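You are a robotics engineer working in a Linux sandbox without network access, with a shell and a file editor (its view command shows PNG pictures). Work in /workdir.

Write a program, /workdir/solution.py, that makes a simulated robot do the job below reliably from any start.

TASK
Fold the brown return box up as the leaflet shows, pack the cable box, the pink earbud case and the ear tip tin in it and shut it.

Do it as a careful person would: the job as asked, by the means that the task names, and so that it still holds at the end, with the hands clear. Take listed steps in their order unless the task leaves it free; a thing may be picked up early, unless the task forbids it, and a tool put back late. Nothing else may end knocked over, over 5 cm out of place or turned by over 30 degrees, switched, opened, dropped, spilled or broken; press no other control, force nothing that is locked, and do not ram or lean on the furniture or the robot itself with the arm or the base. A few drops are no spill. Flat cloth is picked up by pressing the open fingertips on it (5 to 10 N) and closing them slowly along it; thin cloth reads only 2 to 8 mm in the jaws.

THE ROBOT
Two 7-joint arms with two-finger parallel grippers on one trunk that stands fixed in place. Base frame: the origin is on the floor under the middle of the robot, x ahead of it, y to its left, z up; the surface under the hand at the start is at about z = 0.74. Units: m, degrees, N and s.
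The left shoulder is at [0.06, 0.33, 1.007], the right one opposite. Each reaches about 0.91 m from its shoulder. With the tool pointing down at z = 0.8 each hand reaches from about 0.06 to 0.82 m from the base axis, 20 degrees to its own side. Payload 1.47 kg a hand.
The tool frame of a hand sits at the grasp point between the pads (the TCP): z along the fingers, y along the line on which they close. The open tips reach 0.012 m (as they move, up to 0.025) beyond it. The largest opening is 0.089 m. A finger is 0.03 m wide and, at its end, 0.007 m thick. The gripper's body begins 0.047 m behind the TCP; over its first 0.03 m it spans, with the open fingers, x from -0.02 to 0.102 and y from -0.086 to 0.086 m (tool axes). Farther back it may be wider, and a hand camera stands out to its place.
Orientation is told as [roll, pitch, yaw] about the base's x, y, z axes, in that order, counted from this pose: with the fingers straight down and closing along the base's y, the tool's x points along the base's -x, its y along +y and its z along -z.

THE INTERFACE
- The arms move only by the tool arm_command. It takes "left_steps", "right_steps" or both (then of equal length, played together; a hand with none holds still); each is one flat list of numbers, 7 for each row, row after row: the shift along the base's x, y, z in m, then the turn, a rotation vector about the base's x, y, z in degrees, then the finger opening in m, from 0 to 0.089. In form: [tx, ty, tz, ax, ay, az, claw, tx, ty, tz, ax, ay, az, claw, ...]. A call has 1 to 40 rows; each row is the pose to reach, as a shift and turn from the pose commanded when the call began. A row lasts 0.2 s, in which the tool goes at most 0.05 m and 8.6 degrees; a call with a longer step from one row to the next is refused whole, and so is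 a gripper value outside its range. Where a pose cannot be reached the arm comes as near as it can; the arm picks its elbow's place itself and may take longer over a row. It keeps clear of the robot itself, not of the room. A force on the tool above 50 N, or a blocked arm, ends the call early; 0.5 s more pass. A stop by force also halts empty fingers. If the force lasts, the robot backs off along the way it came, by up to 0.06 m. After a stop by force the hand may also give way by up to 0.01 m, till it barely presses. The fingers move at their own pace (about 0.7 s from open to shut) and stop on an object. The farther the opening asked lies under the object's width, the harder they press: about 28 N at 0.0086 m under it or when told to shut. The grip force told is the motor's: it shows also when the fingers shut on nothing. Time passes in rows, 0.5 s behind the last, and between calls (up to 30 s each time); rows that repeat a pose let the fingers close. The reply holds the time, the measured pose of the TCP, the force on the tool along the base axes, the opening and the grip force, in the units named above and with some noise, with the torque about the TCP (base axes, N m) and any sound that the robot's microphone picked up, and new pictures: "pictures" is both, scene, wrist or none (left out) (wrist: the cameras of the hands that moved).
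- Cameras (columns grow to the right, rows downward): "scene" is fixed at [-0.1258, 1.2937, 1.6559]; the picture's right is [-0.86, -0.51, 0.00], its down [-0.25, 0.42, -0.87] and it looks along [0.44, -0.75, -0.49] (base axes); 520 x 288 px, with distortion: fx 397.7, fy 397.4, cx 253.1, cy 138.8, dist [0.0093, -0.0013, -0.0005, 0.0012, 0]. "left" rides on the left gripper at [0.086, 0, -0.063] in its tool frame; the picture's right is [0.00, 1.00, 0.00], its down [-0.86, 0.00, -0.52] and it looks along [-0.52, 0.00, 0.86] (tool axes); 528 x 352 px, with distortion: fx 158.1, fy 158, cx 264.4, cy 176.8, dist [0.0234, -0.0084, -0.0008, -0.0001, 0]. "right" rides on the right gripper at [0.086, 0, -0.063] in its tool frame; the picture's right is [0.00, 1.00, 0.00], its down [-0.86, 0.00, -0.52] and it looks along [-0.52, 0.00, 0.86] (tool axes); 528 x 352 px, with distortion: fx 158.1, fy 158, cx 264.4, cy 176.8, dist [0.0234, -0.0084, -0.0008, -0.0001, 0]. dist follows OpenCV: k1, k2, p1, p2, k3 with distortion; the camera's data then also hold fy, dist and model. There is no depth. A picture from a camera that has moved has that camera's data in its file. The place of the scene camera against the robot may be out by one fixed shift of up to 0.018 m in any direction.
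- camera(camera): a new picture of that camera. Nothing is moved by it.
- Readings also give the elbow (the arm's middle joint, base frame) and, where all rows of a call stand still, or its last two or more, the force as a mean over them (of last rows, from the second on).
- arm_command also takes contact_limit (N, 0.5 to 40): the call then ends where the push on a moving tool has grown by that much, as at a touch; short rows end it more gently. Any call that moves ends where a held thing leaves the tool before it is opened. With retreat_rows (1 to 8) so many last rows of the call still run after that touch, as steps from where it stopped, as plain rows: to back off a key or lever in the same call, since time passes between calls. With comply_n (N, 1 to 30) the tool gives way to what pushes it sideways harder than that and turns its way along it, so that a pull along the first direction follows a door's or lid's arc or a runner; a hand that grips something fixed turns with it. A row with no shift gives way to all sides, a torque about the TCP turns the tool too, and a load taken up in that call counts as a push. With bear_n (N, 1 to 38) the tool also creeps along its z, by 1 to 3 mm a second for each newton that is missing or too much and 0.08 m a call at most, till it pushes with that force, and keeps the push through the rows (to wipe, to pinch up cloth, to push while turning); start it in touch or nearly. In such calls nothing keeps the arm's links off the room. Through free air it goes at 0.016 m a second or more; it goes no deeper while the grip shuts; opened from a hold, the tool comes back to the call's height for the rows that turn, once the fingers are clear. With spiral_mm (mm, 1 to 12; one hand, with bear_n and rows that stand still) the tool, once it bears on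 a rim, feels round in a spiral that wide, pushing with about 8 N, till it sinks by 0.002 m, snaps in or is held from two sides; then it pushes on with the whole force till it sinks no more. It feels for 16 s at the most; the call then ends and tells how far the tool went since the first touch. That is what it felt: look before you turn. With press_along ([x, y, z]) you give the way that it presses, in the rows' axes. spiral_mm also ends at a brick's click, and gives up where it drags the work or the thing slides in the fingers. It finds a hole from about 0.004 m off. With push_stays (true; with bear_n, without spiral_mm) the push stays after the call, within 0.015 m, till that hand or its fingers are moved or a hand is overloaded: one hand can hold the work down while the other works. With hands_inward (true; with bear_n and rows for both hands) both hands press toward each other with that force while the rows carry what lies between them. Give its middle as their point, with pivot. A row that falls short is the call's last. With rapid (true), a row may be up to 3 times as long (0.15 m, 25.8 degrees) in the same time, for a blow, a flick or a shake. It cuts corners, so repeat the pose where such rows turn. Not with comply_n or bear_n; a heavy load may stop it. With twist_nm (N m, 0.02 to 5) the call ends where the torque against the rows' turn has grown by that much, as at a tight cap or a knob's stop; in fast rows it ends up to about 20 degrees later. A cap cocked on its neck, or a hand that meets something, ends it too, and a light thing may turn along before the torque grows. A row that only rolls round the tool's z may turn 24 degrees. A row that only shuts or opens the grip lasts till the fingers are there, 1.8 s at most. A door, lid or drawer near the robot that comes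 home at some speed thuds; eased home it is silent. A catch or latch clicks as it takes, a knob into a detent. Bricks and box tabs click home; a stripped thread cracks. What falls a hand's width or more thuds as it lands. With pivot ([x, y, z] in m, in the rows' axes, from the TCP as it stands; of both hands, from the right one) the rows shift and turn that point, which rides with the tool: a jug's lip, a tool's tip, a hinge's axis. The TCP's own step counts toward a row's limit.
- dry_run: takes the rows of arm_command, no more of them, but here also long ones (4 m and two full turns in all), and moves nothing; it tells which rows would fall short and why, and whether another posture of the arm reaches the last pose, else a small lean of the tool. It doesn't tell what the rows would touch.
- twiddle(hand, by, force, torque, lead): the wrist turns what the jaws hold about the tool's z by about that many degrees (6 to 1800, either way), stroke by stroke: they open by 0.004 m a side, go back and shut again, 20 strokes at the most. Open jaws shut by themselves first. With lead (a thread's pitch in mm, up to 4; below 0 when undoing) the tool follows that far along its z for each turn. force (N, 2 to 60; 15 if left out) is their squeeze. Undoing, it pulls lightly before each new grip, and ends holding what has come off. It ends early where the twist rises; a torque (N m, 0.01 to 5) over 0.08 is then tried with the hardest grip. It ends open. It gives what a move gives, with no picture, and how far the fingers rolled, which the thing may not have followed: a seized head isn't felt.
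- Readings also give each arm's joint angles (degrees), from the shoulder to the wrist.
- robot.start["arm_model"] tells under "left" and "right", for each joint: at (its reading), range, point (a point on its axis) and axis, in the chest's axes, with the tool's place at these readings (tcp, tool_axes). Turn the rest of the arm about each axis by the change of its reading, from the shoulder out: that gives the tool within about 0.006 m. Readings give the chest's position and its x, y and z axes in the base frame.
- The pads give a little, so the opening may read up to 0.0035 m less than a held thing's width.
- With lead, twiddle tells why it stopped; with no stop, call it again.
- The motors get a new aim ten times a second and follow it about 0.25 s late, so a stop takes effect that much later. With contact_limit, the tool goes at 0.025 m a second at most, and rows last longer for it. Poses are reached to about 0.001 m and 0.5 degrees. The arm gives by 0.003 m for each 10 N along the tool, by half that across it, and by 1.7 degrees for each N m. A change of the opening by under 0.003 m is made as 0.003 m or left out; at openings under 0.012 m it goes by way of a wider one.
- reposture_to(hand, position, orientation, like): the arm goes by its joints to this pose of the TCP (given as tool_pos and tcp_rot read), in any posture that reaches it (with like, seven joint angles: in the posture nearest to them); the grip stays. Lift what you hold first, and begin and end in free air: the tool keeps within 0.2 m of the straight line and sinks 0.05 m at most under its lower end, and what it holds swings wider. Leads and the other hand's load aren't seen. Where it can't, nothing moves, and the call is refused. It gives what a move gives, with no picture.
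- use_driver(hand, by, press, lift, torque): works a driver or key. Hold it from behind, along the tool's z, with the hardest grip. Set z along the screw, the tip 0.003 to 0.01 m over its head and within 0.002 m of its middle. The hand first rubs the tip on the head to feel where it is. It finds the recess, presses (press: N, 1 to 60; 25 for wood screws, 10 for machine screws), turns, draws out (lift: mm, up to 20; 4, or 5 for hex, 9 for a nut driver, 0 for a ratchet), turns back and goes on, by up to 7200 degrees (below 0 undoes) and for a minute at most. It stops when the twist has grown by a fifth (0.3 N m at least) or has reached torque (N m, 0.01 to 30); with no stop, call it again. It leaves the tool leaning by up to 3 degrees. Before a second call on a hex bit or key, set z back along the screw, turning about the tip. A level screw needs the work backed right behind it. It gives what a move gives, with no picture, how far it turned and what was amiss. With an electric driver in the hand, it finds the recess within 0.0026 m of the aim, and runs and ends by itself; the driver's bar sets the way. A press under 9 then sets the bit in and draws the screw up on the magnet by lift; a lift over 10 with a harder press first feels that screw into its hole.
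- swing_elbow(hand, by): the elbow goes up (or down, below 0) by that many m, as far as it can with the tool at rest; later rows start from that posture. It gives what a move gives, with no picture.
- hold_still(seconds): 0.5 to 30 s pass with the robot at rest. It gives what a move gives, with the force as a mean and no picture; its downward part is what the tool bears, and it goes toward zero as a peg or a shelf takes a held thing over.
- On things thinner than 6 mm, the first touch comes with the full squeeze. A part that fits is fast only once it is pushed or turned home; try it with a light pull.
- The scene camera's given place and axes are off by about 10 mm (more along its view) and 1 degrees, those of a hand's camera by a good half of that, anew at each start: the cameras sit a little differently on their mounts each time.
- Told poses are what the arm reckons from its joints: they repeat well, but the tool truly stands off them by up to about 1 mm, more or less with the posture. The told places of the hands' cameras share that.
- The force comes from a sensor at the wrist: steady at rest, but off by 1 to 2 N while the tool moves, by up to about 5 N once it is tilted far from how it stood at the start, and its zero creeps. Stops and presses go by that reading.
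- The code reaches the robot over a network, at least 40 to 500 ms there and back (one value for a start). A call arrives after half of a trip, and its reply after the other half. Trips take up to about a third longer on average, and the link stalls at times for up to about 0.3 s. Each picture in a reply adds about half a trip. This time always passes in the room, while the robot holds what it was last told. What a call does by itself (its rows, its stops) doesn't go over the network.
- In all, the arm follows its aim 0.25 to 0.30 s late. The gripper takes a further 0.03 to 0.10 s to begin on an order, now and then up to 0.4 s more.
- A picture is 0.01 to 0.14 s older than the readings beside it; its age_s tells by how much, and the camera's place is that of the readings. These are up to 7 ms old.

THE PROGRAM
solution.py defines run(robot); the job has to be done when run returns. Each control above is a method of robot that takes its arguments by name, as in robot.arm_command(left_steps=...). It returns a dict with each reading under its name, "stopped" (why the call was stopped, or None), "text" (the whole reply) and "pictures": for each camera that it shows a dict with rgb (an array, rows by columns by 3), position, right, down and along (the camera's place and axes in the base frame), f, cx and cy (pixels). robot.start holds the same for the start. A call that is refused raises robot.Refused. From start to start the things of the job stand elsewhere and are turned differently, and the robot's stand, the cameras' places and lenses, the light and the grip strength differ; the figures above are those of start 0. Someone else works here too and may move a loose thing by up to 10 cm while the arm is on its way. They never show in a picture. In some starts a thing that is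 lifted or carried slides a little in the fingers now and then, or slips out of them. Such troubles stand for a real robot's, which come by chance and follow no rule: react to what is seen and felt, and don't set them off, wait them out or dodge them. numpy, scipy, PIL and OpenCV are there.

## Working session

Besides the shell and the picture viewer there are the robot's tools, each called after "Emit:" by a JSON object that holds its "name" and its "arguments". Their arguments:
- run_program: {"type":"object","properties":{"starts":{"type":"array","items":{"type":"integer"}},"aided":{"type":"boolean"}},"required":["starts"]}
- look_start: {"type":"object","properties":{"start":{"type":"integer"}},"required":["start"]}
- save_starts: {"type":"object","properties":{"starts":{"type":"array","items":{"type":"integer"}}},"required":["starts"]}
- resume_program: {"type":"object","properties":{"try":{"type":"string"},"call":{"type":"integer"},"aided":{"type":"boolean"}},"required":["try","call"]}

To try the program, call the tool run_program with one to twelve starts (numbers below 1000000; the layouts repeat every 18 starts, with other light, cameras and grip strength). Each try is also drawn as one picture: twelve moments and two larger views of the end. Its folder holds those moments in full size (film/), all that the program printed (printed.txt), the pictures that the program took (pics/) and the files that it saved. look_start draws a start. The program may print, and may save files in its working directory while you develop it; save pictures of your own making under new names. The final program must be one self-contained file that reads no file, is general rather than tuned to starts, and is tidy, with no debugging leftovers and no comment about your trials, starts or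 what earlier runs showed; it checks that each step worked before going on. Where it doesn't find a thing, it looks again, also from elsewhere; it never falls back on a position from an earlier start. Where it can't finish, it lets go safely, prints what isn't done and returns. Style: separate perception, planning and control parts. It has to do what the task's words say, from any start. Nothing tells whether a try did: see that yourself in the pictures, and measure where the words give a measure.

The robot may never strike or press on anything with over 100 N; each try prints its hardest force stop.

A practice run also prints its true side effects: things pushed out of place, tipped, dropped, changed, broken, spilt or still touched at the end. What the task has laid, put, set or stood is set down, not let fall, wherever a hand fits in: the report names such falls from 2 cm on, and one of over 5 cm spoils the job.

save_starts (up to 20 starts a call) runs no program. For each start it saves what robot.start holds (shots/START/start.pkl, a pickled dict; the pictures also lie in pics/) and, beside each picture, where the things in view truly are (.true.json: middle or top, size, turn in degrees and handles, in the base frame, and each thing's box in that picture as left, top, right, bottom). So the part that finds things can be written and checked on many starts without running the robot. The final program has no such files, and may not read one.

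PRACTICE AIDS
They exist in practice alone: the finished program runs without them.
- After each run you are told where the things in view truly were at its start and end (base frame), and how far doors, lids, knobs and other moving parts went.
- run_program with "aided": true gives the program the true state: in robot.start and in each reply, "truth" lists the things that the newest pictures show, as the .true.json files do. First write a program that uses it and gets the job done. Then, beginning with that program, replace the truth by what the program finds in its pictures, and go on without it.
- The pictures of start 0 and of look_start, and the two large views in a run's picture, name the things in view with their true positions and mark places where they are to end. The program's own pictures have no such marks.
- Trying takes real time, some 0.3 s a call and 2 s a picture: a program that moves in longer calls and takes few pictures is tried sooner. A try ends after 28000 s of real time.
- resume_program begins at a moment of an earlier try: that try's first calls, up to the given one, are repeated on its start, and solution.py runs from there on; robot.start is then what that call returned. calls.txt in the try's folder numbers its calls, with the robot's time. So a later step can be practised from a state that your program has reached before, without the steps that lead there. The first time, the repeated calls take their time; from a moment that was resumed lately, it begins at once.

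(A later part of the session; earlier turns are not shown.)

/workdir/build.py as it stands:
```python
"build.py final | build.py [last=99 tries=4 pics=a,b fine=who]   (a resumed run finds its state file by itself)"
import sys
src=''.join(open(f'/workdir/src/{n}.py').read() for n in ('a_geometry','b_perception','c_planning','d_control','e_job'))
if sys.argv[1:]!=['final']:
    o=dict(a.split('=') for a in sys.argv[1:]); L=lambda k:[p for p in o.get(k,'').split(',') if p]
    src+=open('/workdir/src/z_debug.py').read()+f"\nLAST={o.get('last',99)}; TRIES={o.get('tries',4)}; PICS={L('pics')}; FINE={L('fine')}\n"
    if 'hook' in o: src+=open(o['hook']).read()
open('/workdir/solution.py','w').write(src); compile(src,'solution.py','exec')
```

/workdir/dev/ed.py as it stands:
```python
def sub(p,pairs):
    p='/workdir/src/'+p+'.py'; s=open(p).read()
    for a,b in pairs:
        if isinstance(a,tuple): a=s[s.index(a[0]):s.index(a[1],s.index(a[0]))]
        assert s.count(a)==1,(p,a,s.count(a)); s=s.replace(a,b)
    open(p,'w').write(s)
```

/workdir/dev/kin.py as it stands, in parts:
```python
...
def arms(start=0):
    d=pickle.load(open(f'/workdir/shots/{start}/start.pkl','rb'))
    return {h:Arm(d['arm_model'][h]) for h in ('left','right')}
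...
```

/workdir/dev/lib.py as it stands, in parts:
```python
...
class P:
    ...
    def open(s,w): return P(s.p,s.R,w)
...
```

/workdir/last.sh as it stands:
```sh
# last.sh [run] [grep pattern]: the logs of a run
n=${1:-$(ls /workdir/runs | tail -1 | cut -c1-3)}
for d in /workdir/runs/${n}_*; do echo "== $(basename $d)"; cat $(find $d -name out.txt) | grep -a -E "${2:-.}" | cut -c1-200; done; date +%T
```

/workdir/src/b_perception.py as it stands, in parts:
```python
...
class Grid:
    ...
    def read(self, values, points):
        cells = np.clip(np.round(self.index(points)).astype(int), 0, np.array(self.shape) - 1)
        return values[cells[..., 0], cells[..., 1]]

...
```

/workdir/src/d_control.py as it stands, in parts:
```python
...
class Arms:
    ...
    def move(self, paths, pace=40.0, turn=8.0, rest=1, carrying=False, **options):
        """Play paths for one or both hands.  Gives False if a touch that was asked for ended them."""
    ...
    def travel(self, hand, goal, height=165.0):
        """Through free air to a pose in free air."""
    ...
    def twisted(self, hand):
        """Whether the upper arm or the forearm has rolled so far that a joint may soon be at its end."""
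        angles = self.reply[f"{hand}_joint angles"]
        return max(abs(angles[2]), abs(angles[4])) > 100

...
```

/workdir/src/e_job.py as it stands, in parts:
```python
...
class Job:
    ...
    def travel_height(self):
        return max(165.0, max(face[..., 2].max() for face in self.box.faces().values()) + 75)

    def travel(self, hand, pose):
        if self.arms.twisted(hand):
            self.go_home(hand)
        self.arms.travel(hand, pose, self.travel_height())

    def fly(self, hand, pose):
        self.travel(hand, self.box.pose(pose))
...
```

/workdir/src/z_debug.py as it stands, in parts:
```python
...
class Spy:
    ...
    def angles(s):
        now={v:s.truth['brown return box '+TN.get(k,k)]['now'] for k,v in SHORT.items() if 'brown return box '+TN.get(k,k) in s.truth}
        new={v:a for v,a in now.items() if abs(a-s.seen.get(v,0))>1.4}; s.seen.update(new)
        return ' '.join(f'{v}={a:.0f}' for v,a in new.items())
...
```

```bash
cd /workdir && cat src/b_perception.py
```

```text
# ======================================================================================
# Perception: pictures of the hand cameras in, places of the box and the things out
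# ======================================================================================

class Grid:
    """Square cells over a level rectangle; rows run along x and columns along y."""

    def __init__(self, low, high, cell):
        self.low, self.cell = np.array(low, float), cell
        xs, ys = (np.arange(a, b, cell) for a, b in zip(low, high))
        self.points = np.stack([*np.meshgrid(xs, ys, indexing="ij"), np.zeros((len(xs), len(ys)))], -1)
        self.shape = self.points.shape[:2]

    def index(self, points):
        return (np.asarray(points)[..., :2] - self.low) / self.cell

    def read(self, values, points):
        cells = np.clip(np.round(self.index(points)).astype(int), 0, np.array(self.shape) - 1)
        return values[cells[..., 0], cells[..., 1]]

    def cover(self, outlines):
        return fill(self.shape, [self.index(points)[:, ::-1] for points in outlines])

    def distance(self, mask):
        return cv2.distanceTransform((~mask).astype(np.uint8), cv2.DIST_L2, 5) * self.cell


DESK_GRID = Grid((60, -800), (1000, 640), 4.0)


def fill(shape, outlines):
    """Mask of the convex hulls of some sets of (column, row) points."""
    mask = np.zeros(shape, np.uint8)
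    for points in outlines:
        hull = cv2.convexHull(np.round(np.clip(points, -4000, 4000) * 16).astype(np.int32))
        cv2.fillConvexPoly(mask, hull, 1, shift=4)
    return mask > 0


def grow(mask, radius):
    """The mask widened by so many cells, or narrowed for a radius below zero."""
    if radius < 0:
        return ~grow(~mask, -radius)
    return cv2.distanceTransform((~mask).astype(np.uint8), cv2.DIST_L2, 5) <= radius


def sample(image, pixels, mode=cv2.INTER_LINEAR):
    pixels = np.asarray(pixels, np.float32)
    return cv2.remap(image, pixels[..., 0], pixels[..., 1], mode)


class View:
    """One picture, freed of distortion and scaled in colour so that the dark mat reads 1."""

    def __init__(self, picture, hand, robot_balls, mounts):
        self.hand, self.balls, self.mounts = hand, robot_balls, mounts
        self.focal = np.array([picture["f"], picture.get("fy", picture["f"])])
        self.middle = np.array([picture["cx"], picture["cy"]])
        self.told_origin = np.array(picture["position"]) * 1000 - DESK
        told_axes = np.array([picture[axis] for axis in ("right", "down", "along")]).T
        self.told_axes = Rotation.from_matrix(told_axes).as_matrix()
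        lens = np.array([[self.focal[0], 0, self.middle[0]], [0, self.focal[1], self.middle[1]], [0, 0, 1]])
        dist = np.array(picture.get("dist", np.zeros(5)), float)
        rgb = np.asarray(picture["rgb"], np.float32)
        self.shape = rgb.shape[:2]
        self.inside = cv2.undistort(np.ones(self.shape, np.float32), lens, dist) > 0.99
        self.inside[:2] = self.inside[-2:] = self.inside[:, :2] = self.inside[:, -2:] = False
        self.pixels = np.stack(np.meshgrid(np.arange(self.shape[1]), np.arange(self.shape[0])), -1)
        self.mask_robot()
        rgb = cv2.undistort(rgb, lens, dist) + 1
        self.image = rgb / self._mat_colour(rgb)
        self._classify()

    def _mat_colour(self, rgb):
        spot = self.on_level(self.pixels, 0)
        soft = cv2.blur(rgb, (5, 5))
        grey = (np.ptp(np.log(soft), axis=-1) < 0.35) & (soft[..., 1] > 20) & (soft[..., 1] < 130)
        near = (abs(spot[..., 0] - 550) < 220) & (abs(spot[..., 1]) < 450)
        chosen = grey & near & self.clear
        return np.median(soft[chosen if chosen.sum() > 500 else self.inside], axis=0)

    def _classify(self):
        soft = cv2.GaussianBlur(self.image, (0, 0), 0.9)
        red, green, blue = np.moveaxis(np.log(soft), -1, 0)
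        warm, yellow = red - green, green - blue
        self.light = soft.mean(-1)
        self.grey = np.maximum(abs(warm), abs(yellow)) < 0.16
        self.mat = self.grey & (self.light > 0.6) & (self.light < 1.6)
        self.card = (yellow > 0.2) & (yellow < 1.0) & (warm > 0.1) & (warm > 0.34 * yellow) & (warm < 0.55)
        slope = np.hypot(*np.gradient(np.log(self.light)))
        self.edges = (np.minimum(cv2.dilate(slope, np.ones((3, 3))) / 0.06, 1) - 0.4) * ~grow(self.mat, 3)
        self.colours = {TIN.name: (yellow > 0.9) & (warm < 0.25 * yellow) & (self.light > 0.8),
                        EARBUD_CASE.name: (warm > 0.2) & (yellow < 0.12) & (yellow > -0.5 * warm - 0.12)
                        & (self.light > 1.2)}

    def mask_robot(self):
        """Mark the pixels in which no hand or arm can stand in the way."""
        origin, _ = self.placement()
        rays = self.rays(self.pixels[::2, ::2])
        rays /= np.linalg.norm(rays, axis=-1, keepdims=True)
        margin = 3.0 if self.mounts[self.hand].any() else 8.0
        offsets = self.balls[:, :3] - origin
        reach = np.sqrt(np.maximum((offsets ** 2).sum(1) - (self.balls[:, 3] + margin) ** 2, 0))
        hidden = (rays @ offsets.T > reach).any(-1).astype(np.uint8)
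        self.clear = self.inside & (cv2.resize(hidden, self.shape[::-1], interpolation=cv2.INTER_NEAREST) == 0)

    def placement(self, mount=None):
        """The camera's true place and axes, given how it sits on its mount."""
        mount = self.mounts[self.hand] if mount is None else mount
        turn = Rotation.from_rotvec(mount[3:], degrees=True).as_matrix()
        return self.told_origin + self.told_axes @ mount[:3], self.told_axes @ turn

    def project(self, points, mount=None):
        origin, axes = self.placement(mount)
        local = (points - origin) @ axes
        return local[..., :2] / np.maximum(local[..., 2:], 1.0) * self.focal + self.middle

    def rays(self, pixels):
        flat = (pixels - self.middle) / self.focal
        return np.concatenate([flat, np.ones_like(flat[..., :1])], -1) @ self.placement()[1].T

    def on_level(self, pixels, height):
        origin, rays = self.placement()[0], self.rays(pixels)
        return origin + rays * (height - origin[2]) / np.minimum(rays[..., 2:], -1e-3)

    def shadow(self, points):
        """Where the camera sees these points against the desk."""
        origin = self.placement()[0]
        return origin + (points - origin) * origin[2] / np.maximum(origin[2] - points[..., 2:], 1.0)

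    def from_above(self, layer, grid, height=0.0):
        return sample(np.asarray(layer, np.float32), self.project(grid.points + height * Z))

    def weight(self, grid, height=0.0):
        """How well each cell is seen: 1 straight under the camera, 0 where it is hidden."""
        offset = grid.points + height * Z - self.placement()[0]
        steepness = offset[..., 2] ** 2 / (offset ** 2).sum(-1)
        return steepness * (self.from_above(self.clear, grid, height) > 0.99)

    def silhouette(self, box):
        return fill(self.shape, [self.project(f.reshape(-1, 3)) for f in box.faces().values()])

    def stray_card(self, box):
        """The share of card in a band just outside the box's outline."""
        body = self.silhouette(box)
        return self.card[grow(body, 14) & ~grow(body, 3) & self.clear].mean()

    def edge_along(self, corners):
        """Along a polygon: the pixels that lie on an edge within the card, less those that do not."""
        line = np.zeros(self.shape, np.uint8)
        cv2.polylines(line, [np.clip(corners, -4000, 4000).round().astype(np.int32)], True, 1)
        return self.edges[(line > 0) & self.clear].sum()


class Outline:
    """Points on the rim of a modelled box, each matched to an edge in one picture."""

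    def __init__(self, view, box, span):
        self.view = view
        faces = box.faces()
        corners = np.vstack([face.reshape(-1, 3) for face in faces.values()])
        self.first, self.second, self.share, self.normals = self._rim(faces)
        start = view.project(self.points(corners))
        steps = np.arange(-span - 3, span + 3.01, 0.5)
        line = start[:, None] + steps[:, None] * self.normals[:, None]
        body = view.silhouette(box).astype(np.uint8)
        usable = (sample(view.clear.astype(np.uint8), line, cv2.INTER_NEAREST) > 0).all(1)
        usable &= ~(sample(body, line[:, steps >= 1.5], cv2.INTER_NEAREST) > 0)[:, :8].any(1)
        self.expected = int(usable.sum())

        colour = sample(view.image, line)
        card = sample(view.card.astype(np.float32), line)
        change = np.linalg.norm(colour[:, 4:-8] - colour[:, 8:-4], axis=-1)
        drop = change * (card[:, :-12] > 0.5) * (card[:, 12:] < 0.5)
        best = drop.argmax(1)
        rows = np.arange(len(best))
        near = np.clip(best[:, None] + np.arange(-2, 3), 0, drop.shape[1] - 1)
        mass = change[rows[:, None], near] + 1e-6
        found = (steps[6:-6][near] * mass).sum(1) / mass.sum(1)
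        keep = usable & (drop[rows, best] > 0.2)
        self.targets = (start + found[:, None] * self.normals)[keep]
        self.first, self.second, self.share, self.normals = (
            part[keep] for part in (self.first, self.second, self.share, self.normals))

    def _rim(self, faces):
        """Along each edge of each panel, the face that sticks out farther in the picture."""
        parts, base = [], 0
        for face in faces.values():
            count = face.shape[1]
            pixels = self.view.project(face)
            for a in range(count):
                b = (a + 1) % count
                along = (pixels[:, b] - pixels[:, a]).mean(0)
                number = int(min(np.linalg.norm(along) / 3, np.linalg.norm(face[0, b] - face[0, a]) / 4))
                if number < 2:
                    continue
                normal = unit([along[1], -along[0]])
                outward = (pixels[:, [a, b]].mean(1) - pixels.mean((0, 1))) @ normal
                sign = np.sign(outward.sum())
                start = base + count * int(np.argmax(outward * sign))
                parts += [(start + a, start + b, (k + 1) / (number + 1), *(normal * sign)) for k in range(number)]
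            base += 2 * count
        parts = np.array(parts or [(0, 0, 0, 1, 0)])
        return parts[:, 0].astype(int), parts[:, 1].astype(int), parts[:, 2:3], parts[:, 3:]

    def points(self, corners):
        return corners[self.first] * (1 - self.share) + corners[self.second] * self.share

    def errors(self, corners, mount=None):
        return ((self.view.project(self.points(corners), mount) - self.targets) * self.normals).sum(1)


def fit_box(views, box, loose=(), calibrate=False, spans=(8, 4, 2.5)):
    """Fit the box's place and the folds named in `loose` to the edges in some pictures.

    With `calibrate` the cameras' mounts are fitted along with it.
    Gives the box and the share of its rim that was found where it belongs."""
    mounts = views[0].mounts
    hands = sorted({view.hand for view in views}) if calibrate else []
    spread = np.array([100, 100, 30] + [8] * len(loose) + [6, 6, 6, 0.7, 0.7, 0.7] * len(hands))

    def unpack(values):
        trial = Box(*values[:3], {**box.folds, **dict(zip(loose, values[3:]))})
        return trial, dict(zip(hands, values[3 + len(loose):].reshape(-1, 6)))

    def errors(values, outlines):
        trial, trial_mounts = unpack(values)
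        corners = np.vstack([face.reshape(-1, 3) for face in trial.faces().values()])
        return np.concatenate([o.errors(corners, trial_mounts.get(o.view.hand)) for o in outlines])

    known = [box.x, box.y, box.yaw] + [box.fold(name) for name in loose]
    prior = np.r_[known, np.zeros(6 * len(hands))]
    values = np.concatenate([known] + [mounts[hand] for hand in hands])
    for span in spans:
        outlines = [Outline(view, unpack(values)[0], span) for view in views]
        values = least_squares(lambda v: np.r_[errors(v, outlines), 1.5 * (v - prior) / spread], values,
                               loss="cauchy", f_scale=span / 4, x_scale=spread, max_nfev=15).x
        mounts.update(unpack(values)[1])
    expected = max(sum(outline.expected for outline in outlines), 60)
    return unpack(values)[0], (abs(errors(values, outlines)) < 1.3).sum() / expected


def search_box(views, box, turns):
    """The place on the desk, at one of some turns, where the box's shape best covers card."""
    evidence = sum(view.weight(DESK_GRID) * (2 * view.from_above(view.card, DESK_GRID) - 1) for view in views)
    evidence = cv2.copyMakeBorder(evidence.astype(np.float32), 90, 90, 90, 90, cv2.BORDER_CONSTANT)
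    patch = Grid((-360, -360), (361, 361), DESK_GRID.cell)
    best_score, best = -np.inf, box
    for turn in turns:
        trial = box.moved(0, 0, turn)
        shape = patch.cover([views[-1].shadow(f.reshape(-1, 3)) - trial.origin for f in trial.faces().values()])
        template = 1.4 * shape - 0.4 * grow(shape, 6)
        scores = cv2.matchTemplate(evidence, template.astype(np.float32), cv2.TM_CCORR)
        if scores.max() > best_score:
            x, y, _ = DESK_GRID.points[np.unravel_index(scores.argmax(), scores.shape)]
            best_score, best = scores.max(), replace(trial, x=x, y=y)
    return best


def likeliest(view, box, choices):
    """The box with that one of some sets of folds whose shape and edges fit the picture best."""
    def cost(trial):
        faces = trial.faces()
        rims = [view.project(faces[name].mean(0)) for name in choices[0] if name in faces]
        change = max(abs(trial.fold(name) - box.fold(name)) for name in choices[0])
        return ((view.silhouette(trial) != view.card) & view.clear).sum() - 4 * sum(map(view.edge_along, rims)) + change / 3

    return min((box.folded(folds) for folds in choices), key=cost)


def locate_box(view, box, doubts):
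    """Follow the box from its last known state.  Each doubt lists folds that may be the case."""
    loose = sorted({name for choices in doubts for name in choices[0]})

    def settle(trial):
        for spans in ((9, 5), (4, 2.5)):
            for choices in doubts:
                trial = likeliest(view, trial, choices)
            trial, quality = fit_box([view], trial, loose, spans=spans)
        return trial, quality

    near = settle(box)
    if near[1] > 0.7:
        return near
    far = settle(search_box([view], box, np.arange(-60, 61, 5)))
    return far if far[1] > near[1] + 0.1 else near


def _blobs(mask):
    count, labels = cv2.connectedComponents(mask.astype(np.uint8))
    sizes = np.bincount(labels.ravel())
    return [labels == k for k in range(1, count) if sizes[k] >= 25]


def _sight_coloured(view, thing):
    """Fit the thing's outline to each patch of its colour; gives (misfit, thing) pairs."""
    around = np.arange(0, 360, 10)
    ways = np.array([cos(around), sin(around)])
    sightings = []
    for blob in _blobs(grow(grow(view.colours[thing.name], 2), -2) & view.clear):
        pixels = view.pixels[blob]
        spots = view.on_level(pixels, thing.height / 2)
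        if not 0.7 < np.ptp(spots[:, :2] @ ways, axis=0).max() / thing.length < 1.7:
            continue
        whole = ~view.clear[tuple(np.clip(pixels[(pixels @ ways).argmax(0)] + np.round(2 * ways.T).astype(int),
                                          0, np.array(view.shape[::-1]) - 1).T[::-1])]
        if whole.sum() > 8:
            continue
        seen = (pixels @ ways).max(0)

        def errors(values):
            outline = (view.project(thing.at(*values[:3]).hull()) @ ways).max(0)
            return np.r_[(outline + values[3] - seen)[~whole], 0.5 * values[3]]

        fit = min((least_squares(errors, [*spots[:, :2].mean(0), yaw, 0.0], loss="soft_l1", diff_step=1e-3)
                   for yaw in (20.0, 80.0, 140.0)), key=lambda result: result.cost)
        scale = np.linalg.norm(spots.mean(0) - view.placement()[0]) / view.focal[0]
        solid = blob.sum() / max(fill(view.shape, [pixels]).sum(), 1)
        misfit = (np.sqrt(np.mean(fit.fun ** 2)) + 0.3 * abs(fit.x[3])) * scale
        if misfit < 3.5 and solid > 0.55:
            sightings.append((misfit, thing.at(*fit.x[:3])))
    return sightings


def _sight_lettered(view, thing):
    """The cable box is as dark as the mat; it is told by the block of white print on its top."""
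    x, y, height = view.placement()[0]
    reach = min(1.5 * height, 480)
    grid = Grid((x - reach, y - reach), (x + reach, y + reach), 1.5)
    light = view.from_above(view.light, grid, thing.height)
    grey = view.from_above(view.grey, grid, thing.height) > 0.5
    clear = view.weight(grid, thing.height) > 0
    ground = cv2.medianBlur(np.clip(light * 60, 0, 255).astype(np.uint8), 27) / 60
    excess = np.where(grey & clear & (ground < 1.7), light - ground, 0)
    count, labels, stats, _ = cv2.connectedComponentsWithStats(grow(grow(excess > 0.33, 3), -3).astype(np.uint8))
    sightings = []
    for k in np.flatnonzero((stats[:, 4] > 150) & (stats[:, 4] < 700)):
        cells = labels == k
        spots = grid.points[cells][:, :2]
        ink = np.maximum(excess[cells], 0)
        middle = np.average(spots, axis=0, weights=ink)
        variances, axes = np.linalg.eigh(np.cov(spots.T, aweights=ink))
        across, along = np.sqrt(12 * variances)
        found = thing.at(*middle, np.degrees(np.arctan2(axes[1, 1], axes[0, 1])))
        ring = grow(cells, 6) & ~grow(cells, 3)
        dark = (grey & clear & (light < 1.7))[ring].mean()
        misfit = abs(along - 44) / 4 + abs(across - 19) / 3 + 10 * (1 - dark)
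        if misfit < 3.5:
            sightings.append((misfit, found))
    return sightings


def find_thing(views, thing, possible=lambda foot: True):
    """The best supported sighting of a thing in some pictures, or None."""
    sight = _sight_lettered if thing.name == CABLE_BOX.name else _sight_coloured
    sightings = []
    for view in views:
        for misfit, found in sight(view, thing):
            distance = np.linalg.norm(found.foot - view.placement()[0])
            if distance < 650 and possible(found.foot):
                sightings.append((found, 300 / distance / (1 + misfit)))

    def support(sighting):
        found, worth = sighting
        return worth + sum(w for other, w in sightings if np.linalg.norm(other.foot - found.foot) < 15)

    return max(sightings, key=support)[0] if sightings else None


class DeskMap:
    """Which cells of the desk are bare, and which hold something that must be left alone."""

    def __init__(self, views, box, things):
        grid = DESK_GRID
        xs = grid.points[..., 0]
        outlines = [f.reshape(-1, 3) for f in box.faces().values()] + [t.hull() for t in things]
        seen, mat, white = np.full((3, *grid.shape), 1e-6)
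        for view in views:
            ours = grow(grid.cover([view.shadow(points) for points in outlines]), 5)
            weight = view.weight(grid) ** 2 * ~ours
            seen += weight
            mat += weight * view.from_above(view.mat, grid)
            white += weight * view.from_above(view.grey & (view.light >= 1.6), grid)
        visible = seen > 0.01
        covered = ~visible & grow(grid.cover(outlines), 10)
        mat, white = visible & (mat > 0.6 * seen), visible & (white > 0.6 * seen)
        self.front = self._front_edge(mat | white | covered, visible, box)
        band = (xs > self.front + 20) & (xs < self.front + 320)
        light_table = white & ((white & band).sum(0) > (mat & band).sum(0)) & (xs < self.front + 440)
        clutter = cv2.blur((~(mat | covered | light_table)).astype(np.float32), (3, 3)) > 0.3
        self.to_clutter = grid.distance(clutter & (xs > self.front + 16))
        self.to_unsafe = grid.distance(clutter | (xs <= self.front))

    @staticmethod
    def _front_edge(level, seen, box):
        """The x at which the share of desk-like cells rises most, coming from the robot."""
        xs, ys = DESK_GRID.points[:, 0, 0], DESK_GRID.points[0, :, 1]
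        rise = np.zeros(len(xs))
        columns = abs(ys - box.y) < 480
        for row in range(4, len(xs) - 4):
            both = seen[row - 3] & seen[row + 3] & columns
            rise[row] = level[row + 3, both].sum() - level[row - 3, both].sum()
        rise = np.convolve(rise * (xs < box.x - 30), np.ones(5), "same")
        return xs[rise.argmax()]

    def room(self, points):
        """How far some points lie from the nearest thing on the desk that is not ours."""
        return DESK_GRID.read(self.to_clutter, points)
```

```bash
cd /workdir && ./last.sh 051 '^\[|unwind|J\(' | cut -c1-160 | head -130; ls runs/051_start14 | head -30; head -c 600 runs/051_start14/calls.txt
```

```text
== 051_start12
[0] find the box and the things call 0 t=0 cpu=0 None
[1] raise the right side call 10 t=17 cpu=4 (468,-68,28)
[2] raise the left side call 49 t=108 cpu=7 (468,-69,28)
  #67 curl_edge:247 L J(20,13,24,146,57,2,13)  
  #68 fold_panel:259 L J(30,10,13,144,41,7,30)  
[3] lay the box crosswise call 76 t=172 cpu=8 (469,-68,28)
[4] fold the back ears in call 93 t=208 cpu=10 (474,23,-89)
[5] fold the front ears in call 112 t=262 cpu=13 (475,21,-90)
[6] raise the front wall call 133 t=318 cpu=16 (473,21,-90)
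[7] lock the inner wall call 154 t=373 cpu=18 (474,18,-89)
[8] crease the back wall call 171 t=414 cpu=20 (472,21,-89)
  #177 swing_tray:396 R F(1,4,-3) w9.5 J(31,38,-34,128,100,109,-70)  
[9] fold the left wing call 183 t=442 cpu=22 (472,19,-89)
[10] fold the right wing call 208 t=499 cpu=25 (472,22,-89)
  #217 curl_edge:247 R J(-48,-15,78,169,-36,-6,157)  
  #218 fold_panel:259 R J(-30,-11,57,166,-35,1,151)  
  #219 fold_panel:261 R J(41,5,-13,152,55,10,65)  
  #221 make_up R J(41,5,-13,152,55,10,65)  
[11] fold the flap call 226 t=540 cpu=27 (473,23,-89)
[12] raise the back wall call 244 t=579 cpu=28 (472,23,-89)
[13] pack the cable box call 257 t=608 cpu=30 (471,18,-89)
[14] pack the earbud case call 271 t=638 cpu=32 (472,17,-89)
[15] pack the ear tip tin call 285 t=670 cpu=33 (472,17,-89)
[16] shut the lid call 300 t=705 cpu=35 (473,17,-89)
== 051_start14
[0] find the box and the things call 0 t=0 cpu=0 None
[1] raise the right side call 10 t=16 cpu=5 (360,-13,37)
  #29 press L J(14,9,35,151,49,8,83)  
  #30 press L e(0,1,-3) F(-2,-4,31) J(12,10,39,151,56,5,77)  
[2] raise the left side call 48 t=102 cpu=7 (360,-12,37)
[3] lay the box crosswise call 90 t=191 cpu=10 (461,19,-60)
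[4] fold the back ears in call 107 t=228 cpu=12 (473,19,-90)
[5] fold the front ears in call 126 t=282 cpu=15 (475,18,-90)
[6] raise the front wall call 147 t=338 cpu=19 (474,21,-90)
[7] lock the inner wall call 168 t=392 cpu=21 (473,18,-90)
[8] crease the back wall call 184 t=429 cpu=22 (470,17,-90)
[9] fold the left wing call 196 t=456 cpu=24 (471,17,-91)
[10] fold the right wing call 221 t=512 cpu=27 (472,21,-91)
  #230 curl_edge:247 R J(-45,-16,75,169,-43,-6,166)  
  #231 fold_panel:259 R J(-26,-12,55,167,-33,1,154)  
  #232 fold_panel:261 R J(65,5,-36,153,59,10,65)  
  #234 make_up R J(65,5,-36,153,59,10,65)  
[11] fold the flap call 239 t=553 cpu=29 (473,20,-91)
[12] raise the back wall call 257 t=592 cpu=32 (474,22,-91)
[13] pack the cable box call 270 t=620 cpu=33 (470,18,-92)
  #272 travel R J(16,13,-15,122,5,45,-168)  
  #274 pick:476 R J(15,19,-13,124,7,37,-170)  
  #275 pick:477 R J(14,23,-12,124,8,33,-171)  
  #276 pick:479 R w55.2 J(14,23,-12,124,8,33,-171)  
[14] pack the earbud case call 285 t=656 cpu=36 (470,17,-92)
[15] pack the ear tip tin call 299 t=689 cpu=37 (472,18,-92)
[16] shut the lid call 313 t=718 cpu=39 (470,18,-92)
== 051_start16
[0] find the box and the things call 0 t=0 cpu=0 None
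[1] raise the right side call 10 t=16 cpu=4 (573,-144,14)
[2] raise the left side call 48 t=107 cpu=6 (573,-145,14)
[3] lay the box crosswise call 75 t=174 cpu=9 (573,-144,14)
[4] fold the back ears in call 92 t=213 cpu=11 (513,21,-90)
[5] fold the front ears in call 111 t=268 cpu=14 (513,20,-90)
[6] raise the front wall call 132 t=326 cpu=17 (510,21,-90)
[7] lock the inner wall call 153 t=382 cpu=19 (510,19,-90)
[8] crease the back wall call 169 t=421 cpu=21 (509,20,-90)
== 051_start4
[0] find the box and the things call 0 t=0 cpu=0 None
[1] raise the right side call 10 t=17 cpu=4 (538,-287,263)
  #67 curl_edge:247 R J(-80,-12,87,168,-31,-10,138)  
  #68 fold_panel:259 R J(-46,-7,51,164,-32,-1,134)  
[2] raise the left side call 76 t=167 cpu=9 (538,-288,263)
  #98 prepare:218 R J(-2,16,38,144,-9,6,148)  
  #99 press R J(4,19,31,143,-12,3,150)  
  #100 press R e(0,-2,-4) F(-1,-2,33) J(8,19,27,144,-13,0,150)  
[3] lay the box crosswise call 118 t=264 cpu=12 (463,-1,-61)
[4] fold the back ears in call 135 t=301 cpu=14 (472,-1,-90)
  #142 press L e(-2,-2,-5) F(1,0,34) J(153,-37,-127,134,3,11,13)  
[5] fold the front ears in call 154 t=358 cpu=17 (475,-2,-90)
[6] raise the front wall call 175 t=415 cpu=20 (476,0,-90)
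[7] lock the inner wall call 196 t=473 cpu=23 (475,-3,-90)
[8] crease the back wall call 212 t=512 cpu=24 (471,-3,-90)
[9] fold the left wing call 224 t=540 cpu=26 (471,-4,-90)
[10] fold the right wing call 249 t=596 cpu=28 (469,0,-91)
  #258 curl_edge:247 R J(-49,-16,70,169,-59,-8,174)  
  #259 fold_panel:259 R J(-20,-12,42,168,-39,1,153)  
  #260 fold_panel:261 R J(129,-7,-108,158,29,5,83)  
  #262 make_up R J(129,-7,-108,158,29,5,83)  
[11] fold the flap call 267 t=640 cpu=31 (470,-1,-90)
[12] raise the back wall call 285 t=681 cpu=33 (472,0,-91)
[13] pack the cable box call 298 t=711 cpu=34 (470,-4,-91)
[14] pack the earbud case call 312 t=743 cpu=36 (471,-4,-91)
[15] pack the ear tip tin call 329 t=779 cpu=37 (476,-3,-92)
[16] shut the lid call 344 t=814 cpu=39 (472,-4,-92)
14:05:08
calls.txt
film
film.png
out.txt
pics
printed.txt
solution.py
state_01.pkl
state_02.pkl
state_03.pkl
state_04.pkl
state_05.pkl
state_06.pkl
state_07.pkl
state_08.pkl
state_09.pkl
state_10.pkl
state_11.pkl
state_12.pkl
state_13.pkl
state_14.pkl
state_15.pkl
state_16.pkl
state_end.pkl
view_000_left.pkl
view_000_right.pkl
view_006_left.pkl
view_007_right.pkl
view_009_left.pkl
view_010_right.pkl
1 4.1 s reposture_to
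2 5.2 s hold_still
3 9.0 s reposture_to
4 10.0 s hold_still
5 12.1 s arm_command
6 12.2 s camera
7 12.4 s camera
8 16.2 s arm_command
9 16.3 s camera
10 16.5 s camera
11 23.8 s arm_command
12 25.8 s arm_command
13 25.9 s camera
14 27.7 s arm_command
15 29.5 s arm_command
16 31.8 s arm_command
17 33.2 s arm_command
18 35.4 s arm_command
19 36.8 s arm_command
20 39.0 s arm_command
21 40.4 s arm_command
22 41.9 s arm_command
23 46.2 s arm_command
24 47.2 s arm_command
25 51.0 s arm_command
26 53.4 s arm_command
27 53.5 s camera
28 55.1 s arm_command
29 57.0 s arm_command
30 5
```

```bash
cd /workdir && ./last.sh 052 | head -60
```

```text
== 052_start16
resumed 051_start16/state_08.pkl 1
[8] crease the back wall call 169 t=0 cpu=0 (509,20,-90) (17,-13,-5) (167,-118,-37)
  #171 travel R J(168,-38,-120,96,-36,68,58)  
  #172 see R q0.88 mv1.8 err(0,0,0) bw=-0 tip=-3 | LS=91 RS=92 LF=90 RF=90 LB=92 RB=93 FW=90 WT=81 IW=98
  #174 travel R e(6,-2,64) J(175,-68,-91,81,-69,95,76)  right hand out of reach, approached as far as the arm can: row 11 (row 11: joint 1 at its end (1 is at the shoulder); short by 0.006 m and 0.0 d
crease the back wall: the right hand cannot reach there
  #176 withdraw:114 R e(1,2,1) J(176,-65,-94,80,-66,94,75)  
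  #180 sweep_views:124 R J(135,-61,-75,93,-59,102,55)  
  #182 see L q0.90 mv1.6 err(0,-1,0)  | 
  #182 see R q0.78 mv2.1 err(-2,-1,0)  | 
  #185 see L q0.77 mv4.2 err(1,3,1)  | 
  #185 see R q0.94 mv1.8 err(-1,-1,0)  | 
  #188 travel R J(160,-66,-90,93,-66,89,72)  
  #189 see R q0.91 mv1.5 err(-1,0,0) bw=-0 tip=-3 | 
  #190 travel R e(10,2,64) J(175,-69,-91,80,-70,96,75)  right hand out of reach, approached as far as the arm can: row 4 (row 4: joint 1 at its end (1 is at the shoulder); short by 0.011 m and 1.0 deg
crease the back wall: the right hand cannot reach there
  #192 withdraw:114 R J(175,-65,-94,80,-66,94,75)  
  #196 sweep_views:124 R J(135,-60,-76,92,-59,102,55)  
  #198 see L q0.81 mv2.4 err(1,-2,1)  | 
  #198 see R q0.77 mv1.4 err(-2,-1,0)  | 
  #201 see L q0.72 mv4.0 err(1,2,0)  | 
  #201 see R q0.94 mv1.4 err(-1,-1,0)  | 
  #204 travel R J(160,-66,-90,92,-66,89,72)  
  #205 see R q0.90 mv1.2 err(0,-1,0) bw=-0 tip=-3 | 
  #206 travel R e(6,2,62) J(176,-67,-93,80,-68,94,75)  right hand out of reach, approached as far as the arm can: row 4 (row 4: joint 1 at its end (1 is at the shoulder); short by 0.007 m and 0.0 degr
crease the back wall: the right hand cannot reach there
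FAILED crease the back wall
14:05:08
```

```bash
cd /workdir && cat > /tmp/e1.py <<'EOF'
exec(open('dev/ed.py').read())
sub('d_control',[('return max(abs(angles[2]), abs(angles[4])) > 100','return abs(angles[0]) > 110 or abs(angles[2]) > 72 or abs(angles[4]) > 105')])
sub('e_job',[('''        self.arms.travel(hand, pose, self.travel_height())
        if self.arms.twisted(hand):
            self.arms.move({hand: [pose + 80 * Z]})''','''        twisted = self.arms.twisted(hand)
        self.arms.travel(hand, pose, self.travel_height())
        if twisted or self.arms.twisted(hand):
            self.arms.move({hand: [pose + 80 * Z]})''')])
EOF
python3 /tmp/e1.py && python3 build.py tries=3 && cat dev/flow.py
```

```text
"flow check with a perfect robot and stubbed vision: hand-hand gaps, reach, time"
import sys,pickle,glob,json,inspect,collections; sys.path.insert(0,'/workdir/dev')
exec(''.join(open(f'/workdir/src/{n}.py').read() for n in ('a_geometry','b_perception','c_planning','d_control','e_job')))
import mock, solid
class R(mock.Robot):
    def camera(s,camera): s.t+=.3; return {'pictures':{camera:None}}
Arms.view=lambda s,h,p:None
Arms.grips=lambda s,*a:True
Arms.wait=lambda s,t:None
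Arms.feel_desk=lambda s,h,p:(s.move({h:[p]}),0.5)[1]
Arms.set_down=lambda s,h,p,depth=8:(s.move({h:[p]}),0.0)[1]
find_thing=lambda v,t,*a:t
def locate_box(v,b,d):
    if J.step.startswith('fold the') and 'ears' in J.step and J.swept>=2: b=b.folded({list(c[0])[0]:90 for c in d})
    return b,1
es0=ear_sweep
def ear_sweep(*a): J.swept+=1; return es0(*a)
Job.pinch_walls=lambda s:True
ce=Job.curl_edge
def curl(s,h,c,top=40):
    s.arms.force=lambda hand:s.box.axes@c.way*9+30*Z; return ce(s,h,c,top)
Job.curl_edge=curl
send0=Arms._send; W=collections.defaultdict(lambda:[999,0,999,999,None,None,None,None,999,None,0,None]); SEEN={}
def send(s,rows,o):
    w=J.step
    for row in rows:
        P={**s.aim,**row}; a,b=(hand_balls(P[h]) for h in HANDS)
        g=(np.linalg.norm(a[:,None,:3]-b[:,:3],axis=-1)-a[:,None,3]-b[:,3]).min(); x=W[w]
        if g<25: g=solid.gap(*P.values())
        who=next(f.function for f in inspect.stack(0)[1:] if f.function not in ('move','go','go_both','send'))
        if g<x[0]: x[0]=g; x[4]=(K,who)
        for h in row:
            if row[h].p[2]<130:
                k=repr(J.box)
                if k not in SEEN: q=solid.panel_points(J.box); SEEN[k]=q[q[:,2]>8][::5]
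                q=SEEN[k]; q=q[np.linalg.norm(q-row[h].p,axis=1)<150]
                if len(q):
                    g=solid.sdf(row[h],q,False).min()
                    if g<x[8]: x[8]=g; x[9]=(K,h[0],who)
            way,_=outward(h,row[h].p); roll=SIGN[h]*hand_yaw(h,row[h])-180-SIGN[h]*np.degrees(np.arctan2(way[1],way[0]))
            if abs(roll)>abs(x[10]): x[10]=roll; x[11]=(K,h[0],who)
        for h in row:
            d=stretch(h,row[h])
            if d>x[1]: x[1]=d; x[5]=(K,h[0])
            if d<x[2]: x[2]=d; x[6]=(K,h[0])
            if wrist(row[h])[0]<x[3]: x[3]=wrist(row[h])[0]; x[7]=K
    return send0(s,rows,o)
Arms._send=send
for K in (map(int,sys.argv[1:]) if sys.argv[1:] else range(18)):
    r=R(K); r.r.update({h+'_grasp_force':0 for h in HANDS}); J=Job(r); J.arms.force=lambda h:30*Z; T={t['name']:t for t in r.r['truth']}; b=T['brown return box']
    J.box=Box(b['centre'][0]*1000,b['centre'][1]*1000,b['yaw']+90)
    try: J.things={t.name:t.at(T[n]['centre'][0]*1000,T[n]['centre'][1]*1000,T[n]['yaw']) for t,n in zip(THINGS,('pink earbud case','ear tip tin','cable box'))}
    except KeyError: print(K,'no truth'); continue
    D=DeskMap.__new__(DeskMap); D.front={0:348,1:348,16:340,5:296,8:300,9:300,3:252,6:248,7:248}.get(K,220); P=DESK_GRID.points
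    cl=(P[...,0]>D.front+480)|(P[...,1]>350)|(P[...,1]<-520); D.to_clutter=DESK_GRID.distance(cl); D.to_unsafe=DESK_GRID.distance(cl|(P[...,0]<D.front)); J.desk=D
    J.site=choose_site(D); J.free=keep_free(J.box,J.site,False); J.step='x'
    for h in HANDS: J.arms.unwind(h,hover(480,200*SIGN[h],90*SIGN[h],270))
    for n,f in J.steps()[1:]:
        J.step=n; J.swept=0; f()
    J.withdraw(); print(K,r.n,round(r.t),end='; ')
print()
for k,x in W.items(): print(f'{k:24s} gap {x[0]:.0f} {x[4]}  max {x[1]:.0f} {x[5]}  min {x[2]:.0f} {x[6]} x {x[3]:.0f} {x[7]} box {x[8]:.0f} {x[9]} roll {x[10]:.0f} {x[11]}'.replace("'",''))
```

Emit:
{"name": "resume_program", "arguments": {"try": "051_start16", "call": 169, "aided": true}}

```text
start 16: the program ran to its end; ended at 762 s after 149 calls; force stops 0; side effects: none; picture: runs/053_start16/film.png
truly, at the start (base frame, m): brown return box middle [0.573, -0.145, 0.741], turned -76.0 degrees; cable box middle [0.732, -0.306, 0.749], turned 100.0 degrees; brown return box inside top [0.575, -0.144, 0.743], turned -76.0 degrees; pink earbud case middle [0.641, 0.113, 0.751], turned 5.0 degrees; ear tip tin middle [0.4, -0.34, 0.748], turned 43.0 degrees; brown return box right front ear middle [0.517, -0.279, 0.741], turned to -0.0 degrees (shut 90.0, open 0.0); brown return box inner wall middle [0.435, -0.179, 0.741], turned to -0.0 degrees (shut 90.0, open 0.0); brown return box wall top middle [0.462, -0.173, 0.741], turned to -0.0 degrees (shut 90.0, open 0.0); brown return box front wall middle [0.489, -0.166, 0.741], turned to -0.0 degrees (shut 90.0, open 0.0); brown return box right side middle [0.602, -0.258, 0.741], turned to 0.0 degrees (shut 90.0, open 0.0); brown return box left front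 ear middle [0.46, -0.053, 0.741], turned to -0.0 degrees (shut 90.0, open 0.0); brown return box left side middle [0.545, -0.031, 0.741], turned to 0.0 degrees (shut 90.0, open 0.0); brown return box right back ear middle [0.685, -0.237, 0.741], turned to 0.0 degrees (shut 90.0, open 0.0); duster middle [0.582, -0.666, 0.761], its own corners [[0.541, -0.584, 0.751], [0.58, -0.636, 0.741], [0.683, -0.723, 0.754], [0.547, -0.592, 0.762]], 21% lying open; brown return box back wall middle [0.657, -0.123, 0.741], turned to -0.0 degrees (shut 90.0, open 0.0); brown return box left back ear middle [0.629, -0.011, 0.741], turned to 0.0 degrees (shut 90.0, open 0.0)
truly, at the end (base frame, m): brown return box middle [0.509, 0.018, 0.741], turned -180.0 degrees; cable box middle [0.562, 0.017, 0.752], turned 91.0 degrees; brown return box inside top [0.509, 0.017, 0.743], turned -180.0 degrees; pink earbud case middle [0.507, 0.011, 0.754], turned -89.0 degrees; ear tip tin middle [0.4, -0.34, 0.748], turned 43.0 degrees; green lead middle [0.47, 0.334, 0.742]; brown return box lid flap middle [0.511, -0.169, 0.862], turned to 59.7 degrees (shut 90.0, open 0.0); brown return box right lid wing middle [0.425, -0.119, 0.823], turned to 95.7 degrees (shut 90.0, open 0.0); blue lead middle [0.47, 0.452, 0.742]; green narrow plug middle [0.579, 0.308, 0.744], turned -90.0 degrees; brown return box lid middle [0.511, -0.127, 0.807], turned to -0.5 degrees (shut 90.0, open 0.0); green wide plug middle [0.58, 0.36, 0.744], turned -90.0 degrees; blue narrow plug middle [0.579, 0.426, 0.744], turned -90.0 degrees; brown return box wall top middle [0.509, 0.077, 0.792], turned to 84.2 degrees (shut 90.0, open 0.0); blue wide plug middle [0.58, 0.478, 0.744], turned -90.0 degrees;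 brown return box front wall middle [0.509, 0.08, 0.767], turned to 89.5 degrees (shut 90.0, open 0.0)
truly, parts that move: brown return box right front ear turns from 90 (shut) to 0 (open) degrees: -0 at the start, -0 to -0 on the way, -0 at the end; brown return box inner wall turns from 90 (shut) to 0 (open) degrees: -0 at the start, -0 to 97.7 on the way, 94.9 at the end; brown return box wall top turns from 90 (shut) to 0 (open) degrees: -0 at the start, -0 to 84.4 on the way, 84.2 at the end; brown return box front wall turns from 90 (shut) to 0 (open) degrees: -0 at the start, -0 to 90.3 on the way, 89.5 at the end; brown return box right side turns from 90 (shut) to 0 (open) degrees: 0 at the start, 0 to 91.5 on the way, 91.4 at the end; brown return box left front ear turns from 90 (shut) to 0 (open) degrees: -0 at the start, -0 to -0 on the way, -0 at the end; brown return box left side turns from 90 (shut) to 0 (open) degrees: 0 at the start, 0 to 91.5 on the way, 91.4 at the end; brown return box right back ear turns from 90 (shut) to 0 (open) degrees: 0 at the start, 0 to 93 on the way, 91.7 at the end
```

```bash
cd /workdir && ./last.sh 053
```

```text
== 053_start16
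resumed 051_start16/state_08.pkl 1
[8] crease the back wall call 169 t=0 cpu=0 (509,20,-90) (17,-13,-5) (167,-118,-37)
  #173 unwind right (78,-40,-54,128,-32,80,38) -> (9,-20,0,130,0,70,9) 3s
  #175 see R q0.88 mv1.6 err(-1,0,0) bw=-0 tip=-3 | LS=91 RS=92 LB=92 RB=93 FW=90 WT=81 IW=98
  #178 grip_front_wall:405 R w9.7  
  #179 swing_tray:411 R w9.4  
  #181 swing_tray:411 R w9.7  
  #185 see R q0.90 mv2.1 err(-1,0,1) bw=-1 tip=38 | WT=83 IW=96 BW=40
[9] fold the left wing call 185 t=459 cpu=2 (509,19,-89) (17,-13,-5) (0,37,-14)
  #189 see R q0.86 mv2.7 err(-5,-1,1) bw=-0 lw=2 tip=36 | 
  #189 note_things earbud case (617,257,15) err(2,17,10)
  #192 press L e(-2,-1,-5) F(1,0,30)  
  #194 see R q0.95 mv0.2 err(-2,-1,1) bw=-0 lw=1 tip=40 | 
  #197 feel_desk 1.0
  #198 curl_edge:250 R e(1,3,1) F(-1,6,0)  
  #199 curl_edge:255 R e(1,6,3) F(-2,12,-1) w46.4  
  #200 curl_edge:258 R e(1,6,5) F(-1,9,4) w46.0  
  #210 see R q0.92 mv0.6 err(-3,-1,1) lw=90 | LW=95
[10] fold the right wing call 210 t=517 cpu=4 (508,21,-89) (32,10,34) (-12,25,-12)
  #212 see R q0.65 mv6.7 err(-5,3,0) rw=-2 | 
  #215 feel_desk 1.0
  #216 curl_edge:250 R e(0,-3,0) F(0,-9,6)  
  #217 curl_edge:255 R e(0,-6,-1) F(0,-14,10) w46.4  
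  #218 curl_edge:258 R e(-1,-4,-2) F(0,-10,4)  
  #221 fold_panel:274 R J(-116,-12,141,145,61,16,62)  
  #223 make_up R J(-116,-12,141,145,61,16,62)  
  #226 travel R w87.0  
  #227 travel R w87.0  
  #228 travel:91 R w87.0  
  #230 unwind right (-37,-22,24,129,10,71,-18) -> (-9,-20,0,130,0,70,-9) 3s
  #231 travel R w87.0  
  #232 see R q0.70 mv3.5 err(-4,1,0) rw=90 | RW=96
[11] fold the flap call 232 t=571 cpu=6 (510,23,-90) (32,10,34) (-14,29,12)
  #233 travel R w87.0  
  #234 see R q0.80 mv2.0 err(-2,0,1) fl=-2 | LB=91
  #237 feel_desk 1.2
  #238 curl_edge:250 R e(4,0,0) F(7,-1,2)  
  #239 curl_edge:255 R e(7,0,0) F(10,-1,1)  
  #240 curl_edge:258 R e(6,2,1) F(9,-1,2)  
  #242 fold_panel:272 R F(2,0,-4)  
  #250 see R q0.77 mv2.4 err(-4,0,0) fl=56 | FL=60
[12] raise the back wall call 250 t=611 cpu=8 (509,24,-90) (32,10,34) (-20,25,-4)
  #252 travel L e(-8,-8,-26)  
  #255 see R q0.85 mv5.2 err(1,1,0) bw=-2 tip=38 | 
  #255 note_things earbud case (614,244,3) err(-1,4,-2)
  #258 grip_front_wall:405 R w9.7  
  #259 swing_tray:411 R w9.7  
  #263 see R q0.74 mv1.9 err(-2,1,1) bw=37 tip=-5 | BW=38
[13] pack the cable box call 263 t=640 cpu=9 (510,20,-89) (14,-11,-4) (20,18,-8)
  #266 pick cable box (734,-305,99) err(2,1,-1)
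  #269 pick:494 R w55.4  
  #270 put:501 R w55.4  
  #272 set_down 4.5
  #277 see R q0.76 mv1.9 err(-1,2,0) bw=34 | 
[14] pack the earbud case call 277 t=670 cpu=10 (511,19,-90) (14,-11,-4) (24,15,-7)
  #280 pick earbud case (612,241,5) err(-3,1,0)
  #283 pick:494 L w44.1  
  #284 put:501 L w44.1  
  #286 set_down 4.7
  #291 see L q0.71 mv2.9 err(-2,-1,0) bw=34 | 
[15] pack the ear tip tin call 291 t=703 cpu=11 (508,20,-90) (28,7,-2) (7,2,1)
  #294 pick ear tip tin None 
pack the ear tip tin: the ear tip tin is not where it was
  #301 see L q0.76 mv1.0 err(-1,0,1)  | 
  #301 see R q0.59 mv4.8 err(-6,1,1)  | 
  #306 pick ear tip tin None 
pack the ear tip tin: the ear tip tin is not where it was
  #313 see L q0.79 mv0.9 err(-2,0,0)  | 
  #313 see R q0.59 mv5.4 err(-7,1,1)  | 
  #318 pick ear tip tin None 
pack the ear tip tin: the ear tip tin is not where it was
FAILED pack the ear tip tin
14:14:04
```

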